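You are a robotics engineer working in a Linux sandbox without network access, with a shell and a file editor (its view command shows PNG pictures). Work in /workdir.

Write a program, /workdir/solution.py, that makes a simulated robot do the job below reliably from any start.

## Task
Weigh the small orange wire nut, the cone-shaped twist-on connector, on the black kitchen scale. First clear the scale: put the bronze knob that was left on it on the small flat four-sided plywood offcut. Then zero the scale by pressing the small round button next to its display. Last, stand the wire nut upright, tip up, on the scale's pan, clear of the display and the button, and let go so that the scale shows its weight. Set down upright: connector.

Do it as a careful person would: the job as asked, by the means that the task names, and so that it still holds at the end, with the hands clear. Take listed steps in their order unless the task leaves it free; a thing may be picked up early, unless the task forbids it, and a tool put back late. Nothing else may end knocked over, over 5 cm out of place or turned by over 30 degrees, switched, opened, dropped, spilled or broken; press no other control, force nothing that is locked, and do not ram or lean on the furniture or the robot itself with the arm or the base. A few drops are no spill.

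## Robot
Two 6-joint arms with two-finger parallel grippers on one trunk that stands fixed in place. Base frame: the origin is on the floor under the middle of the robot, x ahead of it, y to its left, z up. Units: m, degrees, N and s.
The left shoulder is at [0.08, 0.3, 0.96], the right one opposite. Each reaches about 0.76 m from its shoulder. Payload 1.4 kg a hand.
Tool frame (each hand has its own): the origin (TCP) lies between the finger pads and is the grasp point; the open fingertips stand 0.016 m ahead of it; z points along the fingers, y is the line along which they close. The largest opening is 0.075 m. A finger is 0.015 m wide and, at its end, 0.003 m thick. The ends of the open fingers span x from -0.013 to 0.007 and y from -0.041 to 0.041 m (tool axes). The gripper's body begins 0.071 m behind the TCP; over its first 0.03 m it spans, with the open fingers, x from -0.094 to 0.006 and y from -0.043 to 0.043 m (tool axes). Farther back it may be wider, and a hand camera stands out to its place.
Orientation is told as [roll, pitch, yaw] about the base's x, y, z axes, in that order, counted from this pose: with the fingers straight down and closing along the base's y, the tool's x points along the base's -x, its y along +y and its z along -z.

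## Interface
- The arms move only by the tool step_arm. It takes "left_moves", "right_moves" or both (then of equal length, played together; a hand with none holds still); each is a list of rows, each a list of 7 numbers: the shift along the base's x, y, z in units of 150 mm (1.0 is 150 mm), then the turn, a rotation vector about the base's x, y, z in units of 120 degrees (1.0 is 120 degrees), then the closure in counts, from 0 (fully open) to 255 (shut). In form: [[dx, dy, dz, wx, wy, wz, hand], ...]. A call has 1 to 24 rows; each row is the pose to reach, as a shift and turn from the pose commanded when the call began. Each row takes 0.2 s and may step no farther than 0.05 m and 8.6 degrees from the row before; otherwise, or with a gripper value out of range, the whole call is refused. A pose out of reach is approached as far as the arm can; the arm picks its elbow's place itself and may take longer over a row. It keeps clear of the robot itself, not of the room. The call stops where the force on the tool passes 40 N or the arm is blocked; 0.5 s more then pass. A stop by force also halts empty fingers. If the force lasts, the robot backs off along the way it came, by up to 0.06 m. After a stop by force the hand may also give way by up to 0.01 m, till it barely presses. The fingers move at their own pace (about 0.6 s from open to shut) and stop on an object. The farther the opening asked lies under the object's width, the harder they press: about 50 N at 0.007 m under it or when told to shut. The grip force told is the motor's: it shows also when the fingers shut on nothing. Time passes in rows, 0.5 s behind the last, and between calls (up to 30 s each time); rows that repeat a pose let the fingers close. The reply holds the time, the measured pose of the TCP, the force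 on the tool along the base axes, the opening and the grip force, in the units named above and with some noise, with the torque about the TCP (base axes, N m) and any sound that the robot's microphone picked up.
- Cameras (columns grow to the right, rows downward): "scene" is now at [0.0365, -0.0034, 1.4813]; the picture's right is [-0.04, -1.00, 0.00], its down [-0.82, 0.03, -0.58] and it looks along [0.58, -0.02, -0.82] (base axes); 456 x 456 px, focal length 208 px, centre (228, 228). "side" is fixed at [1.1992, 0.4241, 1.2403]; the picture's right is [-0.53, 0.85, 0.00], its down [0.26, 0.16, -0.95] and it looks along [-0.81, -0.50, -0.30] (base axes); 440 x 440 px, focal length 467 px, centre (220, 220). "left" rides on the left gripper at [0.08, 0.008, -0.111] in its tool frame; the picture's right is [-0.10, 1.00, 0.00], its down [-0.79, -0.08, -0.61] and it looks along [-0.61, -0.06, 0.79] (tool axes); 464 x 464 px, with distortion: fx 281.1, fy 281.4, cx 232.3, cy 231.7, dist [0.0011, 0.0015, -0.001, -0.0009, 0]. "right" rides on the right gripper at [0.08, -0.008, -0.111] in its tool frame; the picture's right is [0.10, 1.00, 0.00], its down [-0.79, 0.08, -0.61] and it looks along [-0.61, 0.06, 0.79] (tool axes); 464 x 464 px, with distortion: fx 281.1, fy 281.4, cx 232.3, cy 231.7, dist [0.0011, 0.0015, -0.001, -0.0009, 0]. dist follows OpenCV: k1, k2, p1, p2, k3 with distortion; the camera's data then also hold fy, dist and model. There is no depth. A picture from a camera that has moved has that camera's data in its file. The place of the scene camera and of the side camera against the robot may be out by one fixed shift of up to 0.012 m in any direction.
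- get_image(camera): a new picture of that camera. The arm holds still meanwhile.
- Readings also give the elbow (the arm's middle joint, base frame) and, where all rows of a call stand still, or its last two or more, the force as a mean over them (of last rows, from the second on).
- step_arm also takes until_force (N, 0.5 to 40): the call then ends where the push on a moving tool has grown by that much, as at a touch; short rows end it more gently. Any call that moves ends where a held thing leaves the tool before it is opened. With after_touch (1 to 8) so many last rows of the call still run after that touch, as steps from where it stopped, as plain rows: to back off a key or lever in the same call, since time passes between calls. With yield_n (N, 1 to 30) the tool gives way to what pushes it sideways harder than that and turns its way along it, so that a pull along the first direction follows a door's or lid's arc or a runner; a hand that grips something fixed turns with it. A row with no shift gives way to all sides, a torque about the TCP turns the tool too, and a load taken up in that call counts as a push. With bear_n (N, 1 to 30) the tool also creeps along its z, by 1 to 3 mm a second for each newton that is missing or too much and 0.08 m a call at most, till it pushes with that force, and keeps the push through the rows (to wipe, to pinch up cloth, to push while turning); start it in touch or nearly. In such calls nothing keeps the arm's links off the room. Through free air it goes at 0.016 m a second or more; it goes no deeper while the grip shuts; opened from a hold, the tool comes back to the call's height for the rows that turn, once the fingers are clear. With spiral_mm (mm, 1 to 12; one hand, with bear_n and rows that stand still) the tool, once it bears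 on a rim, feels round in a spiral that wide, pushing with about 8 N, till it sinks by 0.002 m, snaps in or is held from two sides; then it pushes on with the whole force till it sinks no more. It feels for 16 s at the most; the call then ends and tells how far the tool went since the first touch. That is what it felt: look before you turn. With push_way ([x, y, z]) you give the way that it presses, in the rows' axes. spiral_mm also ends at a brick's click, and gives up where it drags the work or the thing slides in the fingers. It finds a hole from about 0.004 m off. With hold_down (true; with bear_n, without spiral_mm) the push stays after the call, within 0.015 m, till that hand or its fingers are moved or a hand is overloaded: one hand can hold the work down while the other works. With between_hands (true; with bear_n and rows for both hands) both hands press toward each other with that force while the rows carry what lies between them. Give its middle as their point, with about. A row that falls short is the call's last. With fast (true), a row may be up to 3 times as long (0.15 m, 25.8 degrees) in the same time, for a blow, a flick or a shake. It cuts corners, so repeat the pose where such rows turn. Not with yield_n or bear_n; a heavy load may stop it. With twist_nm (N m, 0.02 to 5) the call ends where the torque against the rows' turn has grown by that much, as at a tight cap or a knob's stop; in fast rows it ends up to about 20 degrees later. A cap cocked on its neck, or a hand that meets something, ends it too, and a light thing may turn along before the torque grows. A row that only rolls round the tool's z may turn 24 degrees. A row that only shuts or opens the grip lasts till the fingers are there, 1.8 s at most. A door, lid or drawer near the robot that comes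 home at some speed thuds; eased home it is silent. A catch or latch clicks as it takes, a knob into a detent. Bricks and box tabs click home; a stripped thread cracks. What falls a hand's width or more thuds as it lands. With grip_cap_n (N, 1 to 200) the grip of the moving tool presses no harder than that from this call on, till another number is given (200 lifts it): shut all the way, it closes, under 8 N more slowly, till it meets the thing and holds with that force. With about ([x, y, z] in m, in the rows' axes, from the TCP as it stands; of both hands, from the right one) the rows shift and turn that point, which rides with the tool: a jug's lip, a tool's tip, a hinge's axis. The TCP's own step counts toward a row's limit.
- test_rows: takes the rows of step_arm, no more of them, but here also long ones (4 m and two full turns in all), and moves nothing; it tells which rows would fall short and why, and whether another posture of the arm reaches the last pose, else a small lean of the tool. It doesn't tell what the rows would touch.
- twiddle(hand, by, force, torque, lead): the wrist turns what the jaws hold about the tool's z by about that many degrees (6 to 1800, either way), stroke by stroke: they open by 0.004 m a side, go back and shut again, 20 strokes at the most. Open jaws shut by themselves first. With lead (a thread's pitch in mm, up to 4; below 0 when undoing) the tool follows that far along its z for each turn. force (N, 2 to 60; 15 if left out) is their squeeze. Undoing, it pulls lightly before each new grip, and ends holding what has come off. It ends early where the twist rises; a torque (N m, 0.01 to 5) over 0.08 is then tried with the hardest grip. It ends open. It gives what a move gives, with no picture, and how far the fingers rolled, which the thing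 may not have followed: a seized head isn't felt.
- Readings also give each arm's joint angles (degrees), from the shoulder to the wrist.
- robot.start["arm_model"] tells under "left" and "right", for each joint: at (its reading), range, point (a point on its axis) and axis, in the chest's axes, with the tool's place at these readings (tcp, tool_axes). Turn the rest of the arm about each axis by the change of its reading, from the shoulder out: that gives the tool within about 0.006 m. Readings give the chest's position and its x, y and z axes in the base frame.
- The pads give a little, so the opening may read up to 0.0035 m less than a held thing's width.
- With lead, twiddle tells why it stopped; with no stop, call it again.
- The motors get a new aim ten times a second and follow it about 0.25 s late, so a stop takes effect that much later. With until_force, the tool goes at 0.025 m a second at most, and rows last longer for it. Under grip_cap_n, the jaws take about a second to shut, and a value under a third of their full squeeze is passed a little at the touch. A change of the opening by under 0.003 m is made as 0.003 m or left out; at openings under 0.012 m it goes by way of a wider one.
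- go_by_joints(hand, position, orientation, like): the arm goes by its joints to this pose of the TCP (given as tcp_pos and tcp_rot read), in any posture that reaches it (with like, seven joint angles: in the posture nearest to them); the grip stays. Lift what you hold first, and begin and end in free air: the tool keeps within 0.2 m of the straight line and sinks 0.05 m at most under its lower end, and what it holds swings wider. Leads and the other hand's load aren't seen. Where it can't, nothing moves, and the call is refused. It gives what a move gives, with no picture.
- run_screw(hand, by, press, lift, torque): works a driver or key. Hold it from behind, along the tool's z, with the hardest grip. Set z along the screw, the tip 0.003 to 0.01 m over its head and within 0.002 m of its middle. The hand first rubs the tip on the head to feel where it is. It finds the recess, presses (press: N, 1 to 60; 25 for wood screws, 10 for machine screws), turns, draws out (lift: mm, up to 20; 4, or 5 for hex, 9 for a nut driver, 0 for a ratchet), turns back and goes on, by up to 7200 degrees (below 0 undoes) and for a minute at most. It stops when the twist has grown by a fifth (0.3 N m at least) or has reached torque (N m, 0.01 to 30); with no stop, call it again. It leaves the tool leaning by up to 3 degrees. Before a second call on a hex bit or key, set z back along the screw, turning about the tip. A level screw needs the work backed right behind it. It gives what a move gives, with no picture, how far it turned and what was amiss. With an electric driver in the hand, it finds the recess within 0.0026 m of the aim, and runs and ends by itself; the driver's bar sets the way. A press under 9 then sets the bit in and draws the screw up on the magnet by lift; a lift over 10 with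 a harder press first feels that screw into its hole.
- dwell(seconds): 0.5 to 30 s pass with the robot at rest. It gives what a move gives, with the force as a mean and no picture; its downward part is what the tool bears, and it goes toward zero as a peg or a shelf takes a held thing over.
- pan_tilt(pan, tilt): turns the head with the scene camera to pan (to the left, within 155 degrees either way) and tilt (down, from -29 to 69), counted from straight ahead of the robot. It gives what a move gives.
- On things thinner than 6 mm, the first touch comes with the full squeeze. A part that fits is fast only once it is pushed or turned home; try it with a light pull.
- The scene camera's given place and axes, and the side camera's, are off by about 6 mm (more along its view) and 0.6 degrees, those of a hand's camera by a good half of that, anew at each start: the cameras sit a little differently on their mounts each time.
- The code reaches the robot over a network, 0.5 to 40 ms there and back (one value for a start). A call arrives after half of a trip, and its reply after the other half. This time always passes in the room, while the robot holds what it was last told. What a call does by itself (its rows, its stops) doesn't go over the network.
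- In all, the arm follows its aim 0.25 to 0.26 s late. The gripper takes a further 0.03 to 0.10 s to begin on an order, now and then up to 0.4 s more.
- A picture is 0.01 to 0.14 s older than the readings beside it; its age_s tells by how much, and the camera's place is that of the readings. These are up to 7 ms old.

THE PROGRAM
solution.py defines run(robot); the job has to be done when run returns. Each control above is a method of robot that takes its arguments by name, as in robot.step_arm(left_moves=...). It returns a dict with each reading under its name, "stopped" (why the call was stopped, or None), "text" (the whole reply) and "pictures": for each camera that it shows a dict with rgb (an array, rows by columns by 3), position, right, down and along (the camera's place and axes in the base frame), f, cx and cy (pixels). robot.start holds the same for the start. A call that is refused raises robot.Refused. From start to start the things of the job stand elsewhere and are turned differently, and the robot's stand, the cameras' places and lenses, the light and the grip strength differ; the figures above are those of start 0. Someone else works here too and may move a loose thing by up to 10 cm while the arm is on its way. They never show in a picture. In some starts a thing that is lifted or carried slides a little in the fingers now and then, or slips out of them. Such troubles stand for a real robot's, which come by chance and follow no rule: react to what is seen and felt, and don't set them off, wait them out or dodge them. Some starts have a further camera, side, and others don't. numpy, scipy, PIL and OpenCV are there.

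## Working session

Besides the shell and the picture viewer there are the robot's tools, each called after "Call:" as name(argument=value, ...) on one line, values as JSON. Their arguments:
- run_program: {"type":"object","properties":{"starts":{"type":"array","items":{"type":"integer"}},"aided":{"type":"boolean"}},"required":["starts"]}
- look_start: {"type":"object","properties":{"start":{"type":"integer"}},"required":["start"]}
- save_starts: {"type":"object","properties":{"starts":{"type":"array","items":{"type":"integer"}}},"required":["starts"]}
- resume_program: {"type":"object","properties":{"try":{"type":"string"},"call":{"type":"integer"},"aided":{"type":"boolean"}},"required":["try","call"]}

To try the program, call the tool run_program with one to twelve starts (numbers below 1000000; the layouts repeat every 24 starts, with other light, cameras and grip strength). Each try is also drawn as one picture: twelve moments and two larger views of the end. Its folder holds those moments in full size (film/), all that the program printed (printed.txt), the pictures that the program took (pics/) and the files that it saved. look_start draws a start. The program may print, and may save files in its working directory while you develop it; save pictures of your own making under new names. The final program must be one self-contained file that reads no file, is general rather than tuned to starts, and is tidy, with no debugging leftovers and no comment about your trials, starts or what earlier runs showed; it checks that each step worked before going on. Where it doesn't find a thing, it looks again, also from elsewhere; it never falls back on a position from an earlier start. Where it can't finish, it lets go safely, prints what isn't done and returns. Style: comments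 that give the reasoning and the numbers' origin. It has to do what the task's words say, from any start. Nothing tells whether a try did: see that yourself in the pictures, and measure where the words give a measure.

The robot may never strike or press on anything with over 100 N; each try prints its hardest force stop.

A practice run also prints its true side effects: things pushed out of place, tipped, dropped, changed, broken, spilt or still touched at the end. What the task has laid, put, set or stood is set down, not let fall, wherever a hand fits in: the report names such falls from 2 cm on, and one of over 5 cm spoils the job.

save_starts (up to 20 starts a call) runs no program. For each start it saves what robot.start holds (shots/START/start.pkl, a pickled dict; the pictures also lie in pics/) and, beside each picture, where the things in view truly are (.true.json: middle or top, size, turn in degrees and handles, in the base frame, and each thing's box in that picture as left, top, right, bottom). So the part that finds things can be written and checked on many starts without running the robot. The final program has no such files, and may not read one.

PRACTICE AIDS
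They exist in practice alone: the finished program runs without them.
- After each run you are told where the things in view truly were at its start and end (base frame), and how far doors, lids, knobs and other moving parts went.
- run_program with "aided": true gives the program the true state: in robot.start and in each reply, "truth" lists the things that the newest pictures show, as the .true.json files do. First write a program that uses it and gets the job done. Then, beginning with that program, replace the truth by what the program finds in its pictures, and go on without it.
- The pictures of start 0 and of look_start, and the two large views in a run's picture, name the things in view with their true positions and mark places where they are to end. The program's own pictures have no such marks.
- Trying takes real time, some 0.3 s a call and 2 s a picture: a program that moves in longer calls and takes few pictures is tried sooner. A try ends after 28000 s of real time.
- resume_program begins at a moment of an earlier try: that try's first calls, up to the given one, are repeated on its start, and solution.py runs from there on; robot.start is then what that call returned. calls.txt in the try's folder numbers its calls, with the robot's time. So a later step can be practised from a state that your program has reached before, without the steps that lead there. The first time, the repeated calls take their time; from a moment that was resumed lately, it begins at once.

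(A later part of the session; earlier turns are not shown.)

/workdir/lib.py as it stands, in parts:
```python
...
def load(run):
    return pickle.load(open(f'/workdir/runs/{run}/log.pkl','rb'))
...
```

View /workdir/v/m.png

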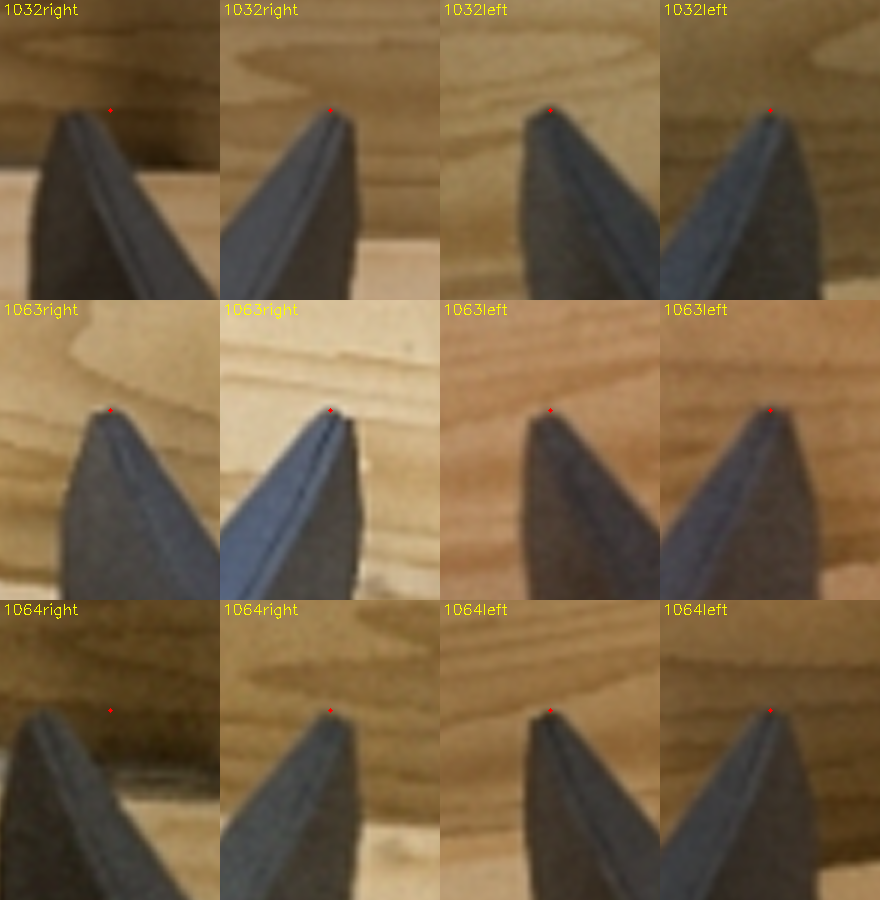

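```bash
cd /workdir && md5sum solution.py final_candidate5.py && wc -l src/*.py && cat src/d_arm.py && cat t52.py
```

```text
c12bd5dca5fc09e796b7e1b954183637  solution.py
c12bd5dca5fc09e796b7e1b954183637  final_candidate5.py
   97 src/a_base.py
  215 src/b_vision.py
  203 src/c_find.py
  247 src/d_arm.py
  437 src/e_job.py
 1199 total
# ---------------------------------------------------------------- one arm

FINGERS_DOWN = np.diag([-1.0, 1.0, -1.0])       # the tool's axes at roll, pitch and yaw 0
FULL_GAP = 75 * MM
# One finger's corners in tool axes, with y counted outward from its pad: a wedge, measured in the hand picture.
FINGER = np.array([(7, 0, 16), (7, 3, 16), (-4, 0, 16), (7, 6, -10), (7, 27, -65), (7, 0, -70), (-45, 0, -50)]) * MM
FINGER_APEX = np.array([6.5, 39, 15.5]) * MM    # the open finger's outermost point, as its camera sees it
CAMERA_BOX = np.array(list(product((-13, 13), (-13, 13), (-22, 0)))) * MM      # its housing, measured from the lens
GRIPPER_BOX = np.array(list(product((-94, 6), (-43, 43), (-101, -71)))) * MM   # from the manual
# Measured for each joint: how far it trails its aim in a slow sweep, and its torque for that lag.
FRICTION = np.array([0.2, 0.75, 0.3, 0.25, 0.3, 0.3])   # degrees
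STIFFNESS = np.array([80, 80, 80, 10, 10, 10])          # N m a radian
ELBOW, LEAST_BEND = 2, 31   # with a straighter elbow the arm no longer follows its rows truly
JOINT_STEP = 4.5    # degrees a row; after faster moves the links drift on for a second, unseen by the motors
GRIP_FORCE = 20     # newtons: ample for the knob, which the scale shows as 35 g, and gentle on the nut's plastic
# What the readings may be off by, sized to add up to the manual's 2 to 6 degrees: an offset of each
# joint (radians) and a shift of the shoulder, which last, and a wobble of the tool (backlash, flex),
# which changes with each move.
LASTING = np.r_[np.radians([1.5, 1.5, 1.5, 2, 2, 2]), 12 * MM, 12 * MM, 12 * MM]
WOBBLE = np.r_[1.5 * MM, 2.5 * MM, 2 * MM, np.radians([0.4, 0.3, 0.4])]


class Arm:
    """Moves one hand. Poses are true ones, in the scale's world; self.error turns them into readings.

    The error is laid out as LASTING and WOBBLE are, and self.doubt is its covariance.
    """

    def __init__(self, robot, side):
        self.robot, self.side, self.sign = robot, side, 1 if side == "left" else -1
        model = robot.start["arm_model"][side]
        chest = np.array(robot.start["chest position"])
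        # The model lists seven joints; the one that this arm lacks has no axis.
        self.used = [i for i, axis in enumerate(model["axis"]) if np.linalg.norm(axis) > 0.5]
        self.rest = np.array(model["at"], float)[self.used]
        self.limits = np.array(model["range"], float)[self.used].T + [[3], [-3]]    # kept off the end stops
        self.limits[0, ELBOW] = LEAST_BEND
        self.pivots = np.array(model["point"])[self.used] + chest
        self.hinges = unit(np.array(model["axis"], float)[self.used])
        self.rest_position = np.array(model["tcp"]) + chest
        self.rest_axes = Rotation.from_matrix(np.array(model["tool_axes"]).T).as_matrix()
        self.forget_error()
        # The camera as the manual gives it: tipped by 37.8 degrees toward the fingers, 5.6 degrees askew.
        self.lens = np.array([80.4, 8 * self.sign, -110.5]) * MM
        self.lens_axes = about_z(5.6 * self.sign) @ turn([0, np.radians(-37.8), 0]) @ about_z(90)
        self.lens_true = self.lens
        self.aim, self.aim_joints, self.closure = None, None, 0
        self.absorb(robot.start)

    def forget_error(self):
        self.error, self.doubt = np.zeros(15), np.diag(np.r_[LASTING, WOBBLE]) ** 2

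    # -- kinematics

    def forward(self, joints):
        """Position and axes of the tool at these joint angles, and the Jacobian (per radian)."""
        axes, shift, pivots, hinges = np.eye(3), np.zeros(3), [], []
        for pivot, hinge, angle in zip(self.pivots, self.hinges, np.radians(joints - self.rest)):
            pivots.append(axes @ pivot + shift)
            hinges.append(axes @ hinge)
            axes = axes @ turn(hinge * angle)
            shift = pivots[-1] - axes @ pivot
        position = axes @ self.rest_position + shift
        return position, axes @ self.rest_axes, np.c_[np.cross(hinges, position - np.array(pivots)), hinges].T

    def inverse(self, position, axes, joints, offset=0.0, limits=(-360, 360)):
        """Joint angles within the limits for which joints + offset come nearest to this pose, and the miss."""
        lever = np.array([1, 1, 1, 0.1, 0.1, 0.1])      # a radian counts as 0.1 m
        joints = np.clip(joints, *limits)
        for _ in range(40):
            here, here_axes, jacobian = self.forward(joints + offset)
            miss, jacobian = np.r_[position - here, turn_between(here_axes, axes)] * lever, jacobian * lever[:, None]
            for _ in range(2):      # the second time without the joints that are at a limit
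                step = np.degrees(jacobian.T @ np.linalg.solve(jacobian @ jacobian.T + 2e-5 * np.eye(6), miss))
                jacobian[:, (joints <= limits[0]) & (step < 0) | (joints >= limits[1]) & (step > 0)] = 0
            if np.abs(step).max() < 0.003:
                break
            joints = np.clip(joints + step / max(1, np.abs(step).max() / 15), *limits)
        return joints, np.linalg.norm(miss)

    def joints_for(self, position, axes, seed=None):
        """Joint readings at which the tool truly has this pose, and the miss."""
        return self.inverse(position - self.error[6:9] - self.error[9:12], turn(-self.error[12:]) @ axes,
                            self.rest if seed is None else seed, np.degrees(self.error[:6]), self.limits)

    def pose(self):
        """The tool's true position and axes, as well as they are known."""
        position, axes, _ = self.forward(self.joints + np.degrees(self.error[:6]))
        return position + self.error[6:9] + self.error[9:12], turn(self.error[12:]) @ axes

    def reach_for(self, point):
        """How far a point is from the first joint's upright axis."""
        return np.linalg.norm((point - self.error[6:9] - self.pivots[0])[:2])

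    def facing(self, point, pitch, roll=0.0, swing=0.0):
        """Tool axes that point away from the shoulder toward a point, pitched up from straight down."""
        dx, dy = (point - self.pivots[0])[:2]
        heading = np.degrees(np.arctan2(dy, dx)) + swing
        return about_z(heading) @ turn([0, -np.radians(pitch), 0]) @ FINGERS_DOWN @ about_z(roll)

    # -- moving

    def absorb(self, reply):
        """Take over the readings. The TCP is given more finely than the joints, so they are solved from it."""
        position = np.array(reply[self.side + "_tcp_pos"], float)
        axes = Rotation.from_euler("xyz", reply[self.side + "_tcp_rot"], degrees=True).as_matrix() @ FINGERS_DOWN
        self.joints = self.inverse(position, axes, np.array(reply[self.side + "_joint angles"], float)[self.used])[0]
        self.gap = reply[self.side + "_finger_gap"]
        self.reply = reply

    def anchor(self, joints):
        """Go by the joints, which also makes the commanded pose known; rows only count from it."""
        position, axes, _ = self.forward(joints)
        like = np.zeros(7)
        like[self.used] = joints
        angles = Rotation.from_matrix(axes @ FINGERS_DOWN).as_euler("xyz", degrees=True)
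        self.absorb(self.robot.go_by_joints(hand=self.side, position=position.tolist(), orientation=angles.tolist(),
                                            like=like.tolist()))
        self.aim, self.aim_joints = (position, axes), joints

    def play(self, path, **options):
        """Command a list of joint angles as rows, each well within the manual's 0.05 m and 8.6 degrees."""
        poses, last = [self.aim], self.aim_joints
        for joints in path:
            ends = poses[-1], self.forward(joints)
            parts = int(max(np.linalg.norm(ends[1][0] - ends[0][0]) / 0.04, np.abs(joints - last).max() / JOINT_STEP,
                            np.degrees(np.linalg.norm(turn_between(ends[0][1], ends[1][1]))) / 7)) + 1
            poses += [self.forward(last + (joints - last) * (i + 1) / parts)[:2] for i in range(parts)]
            last = joints
        for first in range(1, len(poses), 24):      # a call takes 24 rows, in units of 0.15 m and 120 degrees
            chunk = poses[first:first + 24]
            rows = [[*((position - self.aim[0]) / 0.15).tolist(),
                     *(np.degrees(turn_between(self.aim[1], axes)) / 120).tolist(), self.closure]
                    for position, axes in chunk]
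            self.absorb(self.robot.step_arm(**{self.side + "_moves": rows}, **options))
            self.aim = chunk[-1]
            why = self.reply["stopped"]
            if why:     # after a stop the robot holds about the measured pose; anchoring makes that exact
                self.aim, self.aim_joints = self.forward(self.joints)[:2], self.joints
                self.anchor(self.joints)
                raise Failure(f"the {self.side} arm was stopped: {why}")
        self.aim_joints = path[-1]

    def move(self, position, axes, step=0.02, sink=0.0):
        """Go straight to a pose, step metres a row, with each joint aimed ahead by its friction.

        With sink, the whole way is aimed that much lower, so that the hand bears on what is under it.
        """
        start, start_axes = self.pose()
        shift, spin = position - start, turn_between(start_axes, axes)
        count = int(max(np.linalg.norm(shift) / step, np.linalg.norm(spin) / (5 * step))) + 1
        joints, lead, path = self.joints, self.aim_joints - self.joints, []
        if count > 2:       # the extra lead of a joint that had stuck would make a longer move overshoot
            lead = np.clip(lead, -1.3 * FRICTION, 1.3 * FRICTION)
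        for share in np.arange(1, count + 1) / count:
            following = self.joints_for(start + share * shift - sink * UP, turn(share * spin) @ start_axes, joints)[0]
            way = np.sign(following - joints) * (np.abs(following - joints) > 0.03)
            lead = np.where(way == 0, lead, way * np.maximum(way * lead, 0.85 * FRICTION))
            joints = following
            path.append(joints + lead)
        self.play(path + 2 * path[-1:])     # two rows more, as the arm follows 0.25 s late

    def reach(self, position, axes, step, within, moves=3):
        """Move, and correct till the readings are there. A joint that sticks is aimed farther each time."""
        for _ in range(moves):
            self.move(position, axes, step)
            if np.linalg.norm(self.pose()[0] - position) < within:
                break

    def press(self, force):
        """Bear down by so many newtons more. Aimed straight down, the soft wrist would make the fingertip skid."""
        torques = -force * self.forward(self.joints)[2][2]
        self.play(3 * [self.aim_joints + np.degrees(torques / STIFFNESS)])

    def grip(self, gap):
        """Open or shut. Joints that still strain against their friction would creep meanwhile, so they are eased."""
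        self.closure = int(round(255 * (1 - gap / FULL_GAP)))
        self.play(4 * [self.joints + 0.3 * (self.aim_joints - self.joints)], grip_cap_n=GRIP_FORCE)

    # -- seeing

    def calibrate_lens(self, shot):
        """The camera sits some millimetres off its mount; the two open fingertips in its picture tell by how much."""
        view = View(shot)
        view.eye, view.axes = self.lens, self.lens_axes     # all in tool axes
        warm = view.rgb[..., 0] - 0.6 * view.rgb[..., 2]
        apexes = FINGER_APEX * np.array([[1, -1, 1], [1, 1, 1]])
        rays = []
        for column, row in np.round(view.project(apexes)).astype(int):
            # The tip is the top of the dark shape that comes in from below; 32 pixels are 16 mm there.
            patch = warm[row - 35:row + 65, column - 32:column + 32]
            dark = cv2.resize(patch, None, fx=4, fy=4, interpolation=cv2.INTER_CUBIC) < (
                np.percentile(patch, 5) + np.median(patch[:20])) / 2
            labels = ndimage.label(dark)[0]
            rows, columns = np.nonzero(labels == np.bincount(labels[-1], dark[-1]).argmax())
            tip = (columns[rows < rows.min() + 8].mean() + 0.5) / 4 - 0.5, rows.min() / 4 - 0.5
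            rays.append(self.lens_axes @ view.rays(np.add(tip, (column - 32, row - 35)))[0])
        # The lens is where the two rays, laid through the fingertips, meet.
        lengths = np.linalg.lstsq(np.c_[-rays[0], rays[1]], apexes[1] - apexes[0], rcond=None)[0]
        lens = np.mean(apexes - lengths[:, None] * rays, axis=0)
        if np.linalg.norm(lens - self.lens) < 20 * MM:      # more than any mount is off by: not a fingertip
            self.lens_true = lens

    def fingers(self, gap):
        """The corners of both fingers in tool axes."""
        return [(FINGER + [0, gap / 2, 0]) * [1, sign, 1] for sign in (1, -1)]

    def hull(self, gap):
        """Points in tool axes on what may touch first: the fingers' edges, the camera, the gripper's body."""
        fingers = [corners[a] + share * (corners[b] - corners[a]) for corners in self.fingers(gap)
                   for a, b in ((0, 2), (1, 3), (3, 4), (2, 6)) for share in (0, 0.33, 0.67, 1)]
        return np.r_[fingers, self.lens_true + CAMERA_BOX @ self.lens_axes.T, GRIPPER_BOX]

    def place_camera(self, view):
        """Give a hand picture its camera's true place."""
        position, axes = self.pose()
        view.eye, view.axes = position + axes @ self.lens_true, axes @ self.lens_axes

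    def look(self, scale, lost=False):
        """A hand picture, with the arm's error brought up to date from the scale's outline in it."""
        view = View(self.robot.get_image(camera=self.side)["pictures"][self.side])
        view.eye, view.axes, hidden = self.lens_true, self.lens_axes, np.zeros_like(view.free)
        for corners in self.fingers(self.gap):
            pixels = np.round(view.project(corners)).astype(np.int32)
            cv2.fillConvexPoly(hidden, cv2.convexHull(pixels), 1)
        hidden[int(view.centre[1] + 0.3 * view.focal[1]):] = 1     # the gripper's body
        view.free[cv2.dilate(hidden, np.ones((9, 9), np.uint8)) > 0] = 0

        # A Kalman filter. Since the last picture, the wobble has partly changed and the rest hardly.
        fade = np.r_[np.ones(9), np.full(6, 0.7)]
        self.error = self.error * fade
        self.doubt = self.doubt * np.outer(fade, fade) + np.diag(np.r_[0.02 * LASTING, 0.7 * WOBBLE]) ** 2
        self.place_camera(view)
        position, _, jacobian = self.forward(self.joints + np.degrees(self.error[:6]))
        effect = np.c_[jacobian, np.eye(6, 3), np.eye(6)]           # of the errors on the tool's pose ...
        effect[:3] += np.cross(effect[3:].T, view.eye - position).T  # ... and so on the camera's
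        spread = effect @ self.doubt @ effect.T
        change, remaining, view.match, view.seen = fit_camera(view, scale, spread, lost)
        # A scrap of the outline, or one seen edge-on, would fit many poses.
        if view.match > 0.4 and view.seen > 15 and view.eye[2] > scale.top[2] + 15 * MM:
            gain = self.doubt @ effect.T @ np.linalg.inv(spread)
            self.error = self.error + gain @ change
            self.doubt = self.doubt - gain @ (spread - remaining) @ gain.T
            self.place_camera(view)
        return view


import sys, pickle, glob, json, numpy as np, cv2
from PIL import Image
exec(open('final_candidate5.py').read())
np.set_printoptions(suppress=True,precision=1,linewidth=200)
class R: start=pickle.load(open(sorted(glob.glob('shots/*/start.pkl'))[0],'rb'))
def shot(f):
    s=json.load(open(f[:-4]+'.json')); s['rgb']=np.array(Image.open(f).convert('RGB')); return s
ims=[]; D=[]
for d in sorted(glob.glob('runs/03[347]_start*')):
    row=[]
    for side in ('right','left'):
        a=Arm(R,side); s=shot(f'{d}/pics/000_{side}.png'); a.calibrate_lens(s)
        dl=(a.lens_true-a.lens)*1e3; sight=unit(FINGER_APEX*[1,0,1]-a.lens*[1,0,1]); row+= [dl, round(dl@sight,1)]; D.append(dl@sight)
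        if d.endswith(('1064','1032','1063')):
            v=View(s); v.eye,v.axes=a.lens_true,a.lens_axes
            for sg in (1,-1):
                u=v.project(FINGER_APEX*[1,sg,1]); S=6; M=np.array([[S,0,110-S*u[0]],[0,S,110-S*u[1]]]); im=cv2.warpAffine(s['rgb'],M,(220,300),flags=cv2.INTER_CUBIC)
                cv2.circle(im,(110,110),2,(255,0,0),-1); cv2.putText(im,d[-4:]+side,(2,14),0,.5,(255,255,0)); ims.append(im)
    print(d[5:],*row)
print(np.mean(D),np.std(D))
cv2.imwrite('v/m.png',np.vstack([np.hstack(ims[i:i+4]) for i in range(0,len(ims),4)])[...,::-1])
```

```bash
cd /workdir && cat src/a_base.py && cat src/e_job.py
```

```text
"""Weigh the wire nut: knob from the scale onto the offcut, zero the scale, nut upright onto the pan.

The arms' readings are off by up to 6 degrees and 25 mm, far too much for a nut that is 16 mm wide, so
the scale serves as the landmark. The head camera gives the rough layout. Each hand picture is then
matched to the scale's outline, which tells where that hand truly is, and to the outline of the thing
to be handled. One hand works at a time: the one on the side of the scale where the work lies.

Each step ends with a check. After any trouble the hands back off, and the step begins again with new
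pictures. Lengths are in metres and angles in degrees, unless a name or comment says otherwise.
"""
from itertools import cycle, product

import cv2
import numpy as np
from scipy import ndimage
from scipy.spatial.transform import Rotation

MM = 0.001
UP = np.array([0.0, 0.0, 1.0])

# Sizes of the things, as measured in close pictures. Places on the scale count from the middle of its
# top, with x running from the display to the far end.
SCALE_HALF, SCALE_HEIGHT = np.array([110, 85]) * MM, 18 * MM
SCALE_CORNER, SCALE_PLATE = 18 * MM, 5.5 * MM       # the top plate's corner radius and thickness
DISPLAY_AT, DISPLAY_HALF = np.array([-86.5, -0.5, 0]) * MM, np.array([12.3, 31]) * MM
BUTTON_AT = np.array([-86, -55, 3]) * MM
PAN_AT, PAN_HALF = np.array([18, 0, 0]) * MM, np.array([70, 70]) * MM
OFFCUT_CORNERS = np.array([(50, -35, 0), (46, 25, 0), (-50, 39, 0), (-50, -30, 0)]) * MM    # from its pencil cross
OFFCUT_HALF, OFFCUT_HEIGHT = np.array([49, 32.5]) * MM, 18 * MM     # the rectangle that comes nearest
# Knob and nut are turned shapes: (height, radius) from the foot upward.
KNOB = np.array([(2, 16), (8, 15.2), (13, 5.8), (23, 5), (27, 8.8)]) * MM   # a chamfer hides its lowest 2 mm
NUT = np.array([(0, 8), (25, 4)]) * MM
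# Only a first guess at a workbench's height; the scale's size in the picture settles it.
BENCH_GUESS = 0.88


class Failure(Exception):
    """A step that could not be done."""


def unit(v):
    return v / (np.linalg.norm(v, axis=-1, keepdims=True) + 1e-12)


def turn(vector):
    """Matrix of a rotation vector given in radians."""
    return cv2.Rodrigues(np.asarray(vector, float))[0]


def turn_between(a, b):
    """Rotation vector (radians, base axes) that takes the axes a to the axes b."""
    return Rotation.from_matrix(b @ a.T).as_rotvec()


def about_z(degrees):
    return turn(np.radians(degrees) * UP)


def grid(half_x, half_y, step):
    """Level points that fill a rectangle around the origin."""
    xs, ys = (np.linspace(-h, h, 2 * int(h / step) + 1) for h in (half_x, half_y))
    return np.array([(x, y, 0.0) for x in xs for y in ys])


class Slab:
    """A flat box on the bench, known by the middle of its top face, its yaw and its half sides."""

    def __init__(self, top, yaw, half):
        self.top, self.yaw, self.half = np.array(top, float), float(yaw), half
        self.axes = about_z(yaw)

    def both_ways(self):
        """A bare rectangle doesn't tell which end is which."""
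        return self, Slab(self.top, self.yaw + 180, self.half)

    def to_world(self, points):
        return self.top + points @ self.axes.T

    def to_local(self, points):
        return (points - self.top) @ self.axes

    def outside(self, points):
        """How far points lie outside the edge, seen from above; negative inside."""
        over = np.abs(self.to_local(points)[..., :2]) - self.half
        return np.linalg.norm(np.maximum(over, 0), axis=-1) + np.minimum(over.max(-1), 0)

    def hides(self, points, eye):
        """Which points lie behind the slab's top face, seen from the eye."""
        share = (self.top[2] - points[:, 2:]) / (eye[2] - points[:, 2:])
        return (share[:, 0] > 0.01) & (self.outside(points + share * (eye - points)) < 0)

    def distance(self, points):
        """How far points lie from the slab itself; negative inside."""
        beside, above = self.outside(points), points[..., 2] - self.top[2]
        return np.hypot(np.maximum(beside, 0), np.maximum(above, 0)) + np.minimum(np.maximum(beside, above), 0)


# ---------------------------------------------------------------- the job

class Thing:
    """A loose thing and the way to handle it.

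    cue brings out its edges, and least_match is what its outline must reach. hold is the height at which
    it is gripped, and openings are the gaps to come with, the roomiest first.
    """

    def __init__(self, name, profile, cue, least_match, hold, openings):
        self.name, self.profile, self.cue, self.least_match = name, profile, cue, least_match
        self.hold, self.openings = hold, openings


# Both are held near the top, which keeps the camera under the hand off the bench. The openings leave
# about 11 mm a side; the narrower one is for a nut that stands close to the scale. The nut may match
# less well than the knob: the scale can hide its foot, and its colour is tested as well.
THE_KNOB = Thing("knob", KNOB, colour_cue, 0.4, 24 * MM, (40 * MM,))
THE_NUT = Thing("wire nut", NUT, nut_cue, 0.27, 21 * MM, (34 * MM, 25 * MM))
UPRIGHT_MATCH = 0.36    # for the nut on the open pan: seen end-on, a lying one shares a third of that outline

PAD = np.array([0, 0, 6]) * MM              # where a thing is held, in tool axes: 10 mm behind the fingertips
FINGERTIP = np.array([0, 0, 21]) * MM       # the middle of the shut fingers' blunt end, as measured from the side
HOVER = 38 * MM                             # this far above a grasp, the whole hand passes over knob and nut
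EASY_REACH = 0.685                          # farther off, the hand must lie so flat that its camera meets the bench
FLAT_ROLL = 74                              # the fingers' outer faces slope by 16 degrees; this roll levels one
NEAR_PAN = np.array([-35, -40, 0]) * MM     # a place at the pan's near end, which both arms reach
HEAD_POSES = (0, 45), (8, 48), (-8, 42)     # pan and tilt; each shows all of the bench that is in reach
BUTTON_AIMS = 0, 5 * MM, -5 * MM            # from its middle; about half its radius farther and nearer
ATTEMPTS = 7                                # at one step: at least two with each pose of the head


def lifted(position, axes, height):
    """A hand's place raised, and drawn back a little so that the elbow needn't stretch for it."""
    return position + height * (UP - 0.4 * unit(axes[:, 2] * [1, 1, 0]))


def stands_on(slab, foot):
    """Whether a foot is well inside: 12 mm is more than the nut's radius and most of the knob's."""
    return slab.outside(foot) < -12 * MM


class Load:
    """A thing in a hand, with its foot and axis in tool axes."""

    def __init__(self, arm, thing, foot):
        self.arm, self.thing, self.taken_at = arm, thing, arm.pose()
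        position, axes = self.taken_at
        # The pads bring it into the middle and square to them.
        self.foot, self.axis = (foot - position) @ axes * [1, 0, 1], unit(UP @ axes * [1, 0, 1])

    def held(self):
        """The thinnest part, the nut's tip, is 8 mm wide, and the gap reads up to 3.5 mm less."""
        return self.arm.gap > 4 * MM

    def where(self):
        position, axes = self.arm.pose()
        return position + axes @ self.foot, axes @ self.axis

    def check(self, view):
        """Notice if it has slid in the fingers, or out of them."""
        if not self.held():
            raise Failure(f"the {self.thing.name} has slipped out of the fingers")
        (foot, axis), (position, axes) = self.where(), self.arm.pose()
        foot, match = track_turned(view, self.thing.profile, axis, foot, 12 * MM, self.thing.cue(view))
        if match > 0.35:
            self.foot = (foot - position) @ axes * [1, 0, 1]


class Job:
    """What is known of the bench, and the work on it."""

    def __init__(self, robot):
        self.robot = robot
        self.left, self.right = self.arms = Arm(robot, "left"), Arm(robot, "right")
        self.scale = self.offcut = self.head_view = self.load = None
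        self.active = None      # the arm that is out over the bench and has taken its bearings
        self.head_poses, self.button_aims, self.last_seen = cycle(HEAD_POSES), cycle(BUTTON_AIMS), {}
        for arm in self.arms:
            arm.calibrate_lens(robot.start["pictures"][arm.side])

    # -- the room

    def park(self, arm):
        """Out of the head camera's way, and 17 cm above the bench."""
        if arm.aim is None:     # the hands begin at the bench's height, so they first go straight up
            raised = arm.pose()[0] + [-0.01, 0, 0.1]
            arm.anchor(arm.joints_for(raised, arm.facing(raised, 10))[0])
        place = np.array([0.42, 0.47 * arm.sign, BENCH_GUESS + 0.17])
        if np.linalg.norm(arm.pose()[0] - place) > 0.06:
            arm.move(place, arm.facing(place, 25), 0.035)

    def survey(self):
        """Begin afresh from a head picture; each time round, the head takes another pose."""
        for arm in self.arms:
            self.park(arm)
            arm.forget_error()
        self.active = None
        pan, tilt = next(self.head_poses)
        self.robot.pan_tilt(pan=pan, tilt=tilt)
        self.head_view = View(self.robot.get_image(camera="scene")["pictures"]["scene"])
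        self.scale = find_scale(self.head_view)

    def hand_beside(self, point):
        """The arm on the point's side of the scale: it reaches both."""
        return self.left if point[1] > self.scale.top[1] else self.right

    def slabs(self):
        return [slab for slab in (self.scale, self.offcut) if slab]

    def on_ground(self, points):
        """The points put down on what lies under them."""
        height = self.scale.top[2] - SCALE_HEIGHT
        for slab in self.slabs():
            height = np.where(slab.outside(points) < 0, slab.top[2], height)
        return points + (height - points[..., 2])[..., None] * UP

    def clearance(self, points):
        """The least distance of the points from bench, scale and offcut."""
        bench = self.scale.top[2] - SCALE_HEIGHT
        return min(points[:, 2].min() - bench, *(slab.distance(points).min() for slab in self.slabs()))

    def cheapest(self, arm, options, limit):
        """The best of (cost, position, axes, gap, ...) without its cost, or None if none is under the limit.

        A cost of 1 is a slight drawback. Room under 7 mm adds to it, as the sticking joints land up to
        5 mm off, and so does an elbow bent less than 50 degrees, which leaves little reach for corrections.
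        """
        rated, best = [], None
        for option in options:
            cost, position, axes, gap = option[:4]
            room = self.clearance(position + arm.hull(gap) @ axes.T)
            rated.append((cost + (max(0, 7 * MM - room) / (3 * MM)) ** 2, option))
        for cost, option in sorted(rated, key=lambda item: item[0]):
            if cost >= limit:
                break
            joints, miss = arm.joints_for(*option[1:3])
            cost += (max(0, 50 - joints[ELBOW]) / 14) ** 2
            if miss < 0.1 * MM and cost < limit:
                best, limit = option[1:], cost
        return best

    # -- looking

    def look(self, arm, lost=False):
        """A hand picture. With a good view of the scale, it has to agree with the scale's known place."""
        view = arm.look(self.scale, lost)
        if view.match < 0.45 and view.seen > 90 and view.eye[2] > self.scale.top[2] + 0.05:
            self.robot.dwell(seconds=1)     # the links may not have come to rest yet
            view = arm.look(self.scale, lost=True)
            if view.match < 0.3:
                raise Failure("the scale is not where it was seen")
        return view

    def take_bearings(self, arm):
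        """Park the other arm, and find this one's error from a view of the whole scale."""
        self.park(self.left if arm is self.right else self.right)
        self.active = arm
        if self.overlook(arm, self.scale.top).match < 0.5:
            raise Failure("the scale is not where it was seen")

    def overlook(self, arm, point, swing=0):
        """A hand picture from where all within 13 cm of the point shows; as steep and near as the arm can."""
        if arm is not self.active:
            self.take_bearings(arm)
        options = []
        for pitch, back in product(range(40, 62, 3), (0.125, 0.15, 0.18, 0.22)):
            axes = arm.facing(point, pitch, 0, swing)
            position = point - back * unit(axes[:, 2] * [1, 1, 0]) + 0.125 * UP
            options.append((pitch / 10 + back * 10, position, axes, FULL_GAP))
        plan = self.cheapest(arm, options, 20)
        if not plan:
            raise Failure("the arm can't get near enough for a look")
        arm.move(*plan[:2], 0.03)
        return self.look(arm, lost=True)

    def find_offcut(self):
        """The offcut hardly stands out from the bench, so a hand camera has to confirm the head's guesses."""
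        # Once seen, it is first sought there again: with the knob on it, the head camera may miss it.
        for rough in ([self.offcut] if self.offcut else []) + offcut_guesses(self.head_view, self.scale):
            view = self.overlook(self.hand_beside(rough.top), rough.top)
            offcut, match = fit_offcut(view, rough.both_ways(), lost=True)
            if match > 0.6:
                return offcut
        raise Failure("the offcut is nowhere to be seen")

    def spot(self, view, thing, around):
        """The thing's likeliest foot, and its match, within 13.5 cm of a point: that takes in the whole scale."""
        feet = around + grid(0.135, 0.135, 2 * MM)
        feet = self.on_ground(feet[np.linalg.norm(feet - around, axis=1) <= 0.135])
        for slab in self.slabs():   # else a thing on a slab also passes for one on the bench behind it
            feet = feet[~slab.hides(feet, view.eye)]
        cue = thing.cue(view)
        rough = search_turned(view, thing.profile, UP, feet, 1.5 * cv2.GaussianBlur(cue, (0, 0), 1))
        fits = [fit_turned(view, thing.profile, UP, foot, cue) for foot in rough[:6]]
        return max(((foot, match * (thing is THE_KNOB or is_orange(view, foot, UP))) for foot, match in fits),
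                   key=lambda fit: fit[1])

    def find(self, thing, places, arm=None, least_match=None):
        """The foot of the upright thing. Looks at each of the places, and if need be again from both sides."""
        for swing, place in product((0, 20, -20), places):
            foot, match = self.spot(self.overlook(arm or self.hand_beside(place), place, swing), thing, place)
            if match > (least_match or thing.least_match):
                self.last_seen[thing] = foot
                return foot
        raise Failure(f"no upright {thing.name} is to be seen")

    # -- handling

    def plan_grasp(self, arm, thing, foot):
        """The hand's offset from the foot, its axes and its opening; None if the thing had better be dragged.

        The fingers come slanting from the shoulder's side and close level, so that the thing stays upright.
        At a pitch near 48 degrees the arm reaches far, and the camera under the hand still clears the bench.
        """
        foot, options = self.on_ground(foot), []
        for pitch, swing, higher, gap in product(range(38, 64, 2), (0, 20, -20), (0, 3, 6), thing.openings):
            axes = arm.facing(foot, pitch, 0, swing)
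            cost = abs(pitch - 48) / 20 + abs(swing) / 20 + higher / 4 + (gap < thing.openings[0])
            options.append((cost, foot + (thing.hold + higher * MM) * UP - axes @ PAD, axes, gap))
        # Dragging only helps with a far thing; for a near one, a tight grasp has to do.
        plan = self.cheapest(arm, options, 4 if arm.reach_for(foot) > EASY_REACH else 15)
        return plan and (plan[0] - foot, *plan[1:])

    def close_in(self, arm, thing, foot, offset, axes, heights):
        """Come down to foot + offset by stages, with a look at the thing after each. Returns its foot.

        The last height is kept till the hand is within 3 mm, which the pads' width allows for.
        """
        for height in heights:
            step = 0.02 if height >= HOVER else 0.008
            arm.reach(lifted(foot + offset, axes, height), axes, step, 2 * MM + height / 8)
            view = self.look(arm)
            foot, match = track_turned(view, thing.profile, UP, foot, 12 * MM, thing.cue(view))
            if match < thing.least_match - 0.05:    # a little less will do, with the fingers' shadow on it
                raise Failure(f"the {thing.name} is no longer where it was seen")
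            miss = np.linalg.norm(lifted(foot + offset, axes, height) - arm.pose()[0])
            if height == heights[-1] and miss < 3 * MM:
                break
        return foot

    def withdraw(self, arm):
        """Rise by more than the height of knob or nut."""
        position, axes = arm.pose()
        arm.move(lifted(position, axes, 0.045), axes, 0.012)

    def drag(self, arm, thing, foot):
        """Pull a far thing nearer, with the flat of a finger on its top. Returns its new foot.

        Rolled on its side, the hand has its camera out of the way, so it can lie flatter and reach farther.
        Past a pitch of 70 degrees, though, its body comes close to the bench.
        """
        if arm is not self.active:
            self.take_bearings(arm)
        options = []
        for pitch, short in product((68, 70, 74, 78), (4, 8, 12, 16)):
            axes = arm.facing(foot, pitch, FLAT_ROLL * arm.sign)
            position = foot + (thing.profile[-1, 0] + 7 * MM) * UP - short * MM * axes[:, 2]    # just clear of it
            options.append(((short - 4) / 4 + abs(pitch - 69) / 4, position, axes, 0))
        plan = self.cheapest(arm, options, 15)
        if not plan:
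            raise Failure(f"the {thing.name} is out of reach")
        offset, axes = plan[0] - foot, plan[1]
        arm.grip(0)
        foot = self.close_in(arm, thing, foot, offset, axes, (HOVER, 8 * MM, 8 * MM, 8 * MM))
        if self.scale.outside(foot) < 0:
            way = (self.scale.to_world(NEAR_PAN) - foot) * [1, 1, 0]
        else:
            way = unit((arm.pivots[0] - foot) * [1, 1, 0]) * (arm.reach_for(foot) - EASY_REACH)
        way *= min(1, 0.1 / np.linalg.norm(way))    # a new look after 10 cm at the most
        # Aimed 8 mm low, the finger bears on it with some 2 N and stays on it while the joints stick and slip.
        arm.reach(foot + offset - 9 * MM * UP, axes, 0.004, 1.5 * MM, moves=2)
        arm.move(arm.pose()[0] + way, axes, 0.004, sink=8 * MM)
        self.withdraw(arm)
        return self.find(thing, [self.on_ground(foot + way)], arm)

    def pick(self, arm, thing, foot):
        """Grip a thing. Where it stands too far off for that, the nearer arm first drags it in."""
        for _ in range(3):
            if arm is not self.active:
                foot = self.find(thing, [foot], arm)
            plan = self.plan_grasp(arm, thing, foot)
            if plan:
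                break
            foot = self.drag(min(self.arms, key=lambda either: either.reach_for(foot)), thing, foot)
        else:
            raise Failure(f"the {thing.name} is out of reach")
        offset, axes, gap = plan
        arm.grip(gap)
        foot = self.close_in(arm, thing, foot, offset, axes, (HOVER, 12 * MM, 0, 0, 0, 0))
        self.load = Load(arm, thing, foot)
        arm.grip(0)
        if arm.gap < 7 * MM:    # thinner than any part of them, so at most a rim is pinched
            raise Failure(f"the fingers have got no proper hold of the {thing.name}")

    def plan_place(self, spots):
        """The best of some (cost, spot), and the hand's axes that keep the load upright there."""
        load, options = self.load, []
        for (cost, spot), pitch in product(spots, range(34, 64, 2)):
            axes = load.arm.facing(spot, pitch)
            lean = np.degrees(np.arccos(min(1, axes[2] @ load.axis)))   # the nut topples from about 35 degrees
            options.append((cost + (lean / 5) ** 2, spot - axes @ load.foot, axes, 30 * MM, spot))
        plan = self.cheapest(load.arm, options, 40)
        if not plan:
            raise Failure(f"the place for the {load.thing.name} is out of reach")
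        return plan[3], plan[1]

    def carry(self, spot, axes):
        """Lift the load 14 mm clear of scale and offcut, and bring it over a spot. Returns a picture from there."""
        load, arm, level = self.load, self.load.arm, self.scale.top[2] + 14 * MM
        for place, turned in ((load.where()[0], arm.pose()[1]), (spot, axes)):
            arm.reach(lifted(place - turned @ load.foot, turned, level - place[2]), turned, 0.012, 4 * MM)
            view = self.look(arm)
            load.check(view)
        return view

    def set_down(self, position, axes):
        """The soft arm, aimed 3 mm too low, presses with about 1 N: the load stands before it's let go."""
        arm = self.load.arm
        arm.reach(position + 4 * MM * UP, axes, 0.005, 2.5 * MM)
        arm.reach(position - 3 * MM * UP, axes, 0.003, 1.5 * MM, moves=2)
        self.release()

    def release(self):
        """Open by no more than clears the load, as there may be little room beside it, and rise."""
        load, self.load = self.load, None
        self.last_seen[load.thing] = self.on_ground(load.where()[0])
        load.arm.grip(34 * MM)
        self.withdraw(load.arm)

    def back_off(self):
        """After a trouble: what is still in a hand goes back to where it was taken, and low hands rise."""
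        if self.load and self.load.held():
            position, axes = self.load.taken_at
            height = max(0, self.load.arm.pose()[0][2] - position[2])
            self.load.arm.move(position + height * UP, axes, 0.012)
            self.set_down(position, axes)
        elif self.load:
            self.release()
        for arm in self.arms:
            for _ in range(3):
                if self.scale and arm.pose()[0][2] < self.scale.top[2] + 0.08:
                    self.withdraw(arm)

    # -- the three steps; each begins with a fresh look, so that it can be begun again

    def clear_scale(self):
        """Move the knob to the middle of the offcut, and see that it stands there."""
        self.offcut = self.find_offcut()
        arm = self.hand_beside(self.offcut.top)
        places = [self.scale.top, self.last_seen.get(THE_KNOB, (self.scale.top + self.offcut.top) / 2)]
        foot = self.find(THE_KNOB, places, arm)
        if stands_on(self.offcut, foot):
            return
        self.pick(arm, THE_KNOB, foot)
        spot, axes = self.plan_place([(0, self.offcut.top)])
        # The offcut is loose, too, so it is checked once more; from so near, about half of its outline tells.
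        self.offcut, match = track_offcut(self.carry(spot, axes), self.offcut)
        if match < 0.35:
            raise Failure("the offcut is no longer where it was seen")
        self.set_down(self.offcut.top - axes @ self.load.foot, axes)
        view = self.overlook(arm, self.offcut.top)
        self.offcut, match = fit_offcut(view, [self.offcut], lost=True)
        foot, knob_match = self.spot(view, THE_KNOB, self.offcut.top)
        if match < 0.55 or knob_match < THE_KNOB.least_match or not stands_on(self.offcut, foot):
            raise Failure("the knob does not stand on the offcut")

    def tare(self):
        """Press the button with the shut fingers, steeply so that nothing else touches, till it clicks."""
        button = self.scale.to_world(BUTTON_AT)
        arm = self.hand_beside(button)
        self.take_bearings(arm)
        options = []
        for pitch in range(30, 56, 2):
            axes = arm.facing(button, pitch)
            options.append((abs(pitch - 36) / 10, lifted(button - axes @ FINGERTIP, axes, 0.03), axes, 0))
        plan = self.cheapest(arm, options, 10)
        if not plan:
            raise Failure("the button is out of reach")
        axes = plan[1]
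        # The hand camera's flat view leaves the distance least sure, so after a miss the aim is moved along it.
        touch = button - axes @ FINGERTIP + next(self.button_aims) * unit(axes[:, 2] * [1, 1, 0])
        arm.grip(0)
        arm.move(*plan[:2])
        for _ in range(2):
            self.look(arm)
            arm.reach(touch + 12 * MM * UP, axes, 0.006, 2.5 * MM)
        arm.move(touch - 2 * MM * UP, axes, 0.003)
        heard = arm.reply["text"]
        # The force reading is mostly friction, so the push grows by steps instead, and stays under 20 N.
        for _ in range(5):
            arm.press(2.5)
            heard += arm.reply["text"]
            if "click" in heard:
                arm.press(5)    # the click comes part way down, and the rest of the way takes up to 4 N
                self.withdraw(arm)
                return
        raise Failure("the button did not click")

    def weigh(self):
        """Stand the nut on the pan, as near its middle as the arm can hold it upright, and see that it stands."""
        pan = Slab(self.scale.to_world(PAN_AT), self.scale.yaw, PAN_HALF)
        foot = self.find(THE_NUT, nut_guesses(self.head_view, self.scale) + [self.last_seen.get(THE_NUT, pan.top)])
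        if not stands_on(pan, foot):
            self.pick(self.hand_beside(foot), THE_NUT, foot)
            # The outermost of these spots still leave 17 mm between the nut and the pan's edge.
            foot, axes = self.plan_place([((np.linalg.norm(at) / (40 * MM)) ** 2, pan.to_world(at))
                                          for at in grid(45 * MM, 45 * MM, 15 * MM)])
            self.carry(foot, axes)
            self.set_down(foot - axes @ self.load.foot, axes)
        if not stands_on(pan, self.find(THE_NUT, [foot], self.active, UPRIGHT_MATCH)):
            raise Failure("the wire nut does not stand on the pan")


def run(robot):
    job = Job(robot)
    steps = [("put the knob on the offcut", job.clear_scale), ("zero the scale", job.tare),
             ("stand the wire nut on the pan", job.weigh)]
    troubles = 0
    while steps and troubles < ATTEMPTS:
        try:
            job.back_off()
            job.survey()
            while steps:
                steps[0][1]()
                steps, troubles = steps[1:], 0
        except (Failure, robot.Refused) as trouble:
            print(f"Trying to {steps[0][0]}: {trouble}.")
            troubles += 1
    for name, _ in steps:
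        print(f"Not done: {name}.")
    try:
        job.back_off()
        for arm in job.arms:
            job.park(arm)
    except (Failure, robot.Refused) as trouble:
        print(f"Not done: take the hands away, as {trouble}.")
```

```bash
cd /workdir && ls runs | wc -l && ls shots | wc -l && ls runs | tail -5 && cat > t53.py <<'EOF'
import sys, pickle, glob, json, numpy as np, cv2
from PIL import Image
exec(open('final_candidate5.py').read())
np.set_printoptions(suppress=True,precision=1,linewidth=200)
class R: start=pickle.load(open(sorted(glob.glob('shots/*/start.pkl'))[0],'rb'))
def shot(f):
    s=json.load(open(f[:-4]+'.json')); s['rgb']=np.array(Image.open(f).convert('RGB')); return s
seen={}
for d in sorted(glob.glob('runs/*_start*')):
    n=int(d.split('start')[-1])
    import os
    if os.path.exists(f'{d}/pics/000_right.png'): seen[n]=d
print(len(seen))
ims=[]
for n in [1032,1064,1053,1045,1065,1044]:
    d=seen[n]
    for side in ('right','left'):
        s=shot(f'{d}/pics/000_{side}.png'); im=s['rgb'].copy()
        cv2.putText(im,str(n)+side,(2,14),0,.5,(255,255,0)); ims.append(im[100:400])
cv2.imwrite('v/m.png',np.vstack([np.hstack(ims[i:i+4]) for i in range(0,len(ims),4)])[...,::-1])
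EOF
python3 t53.py
```

```text
175
40
037_start1067
037_start1068
037_start1069
037_start1070
038_start1064
133
```

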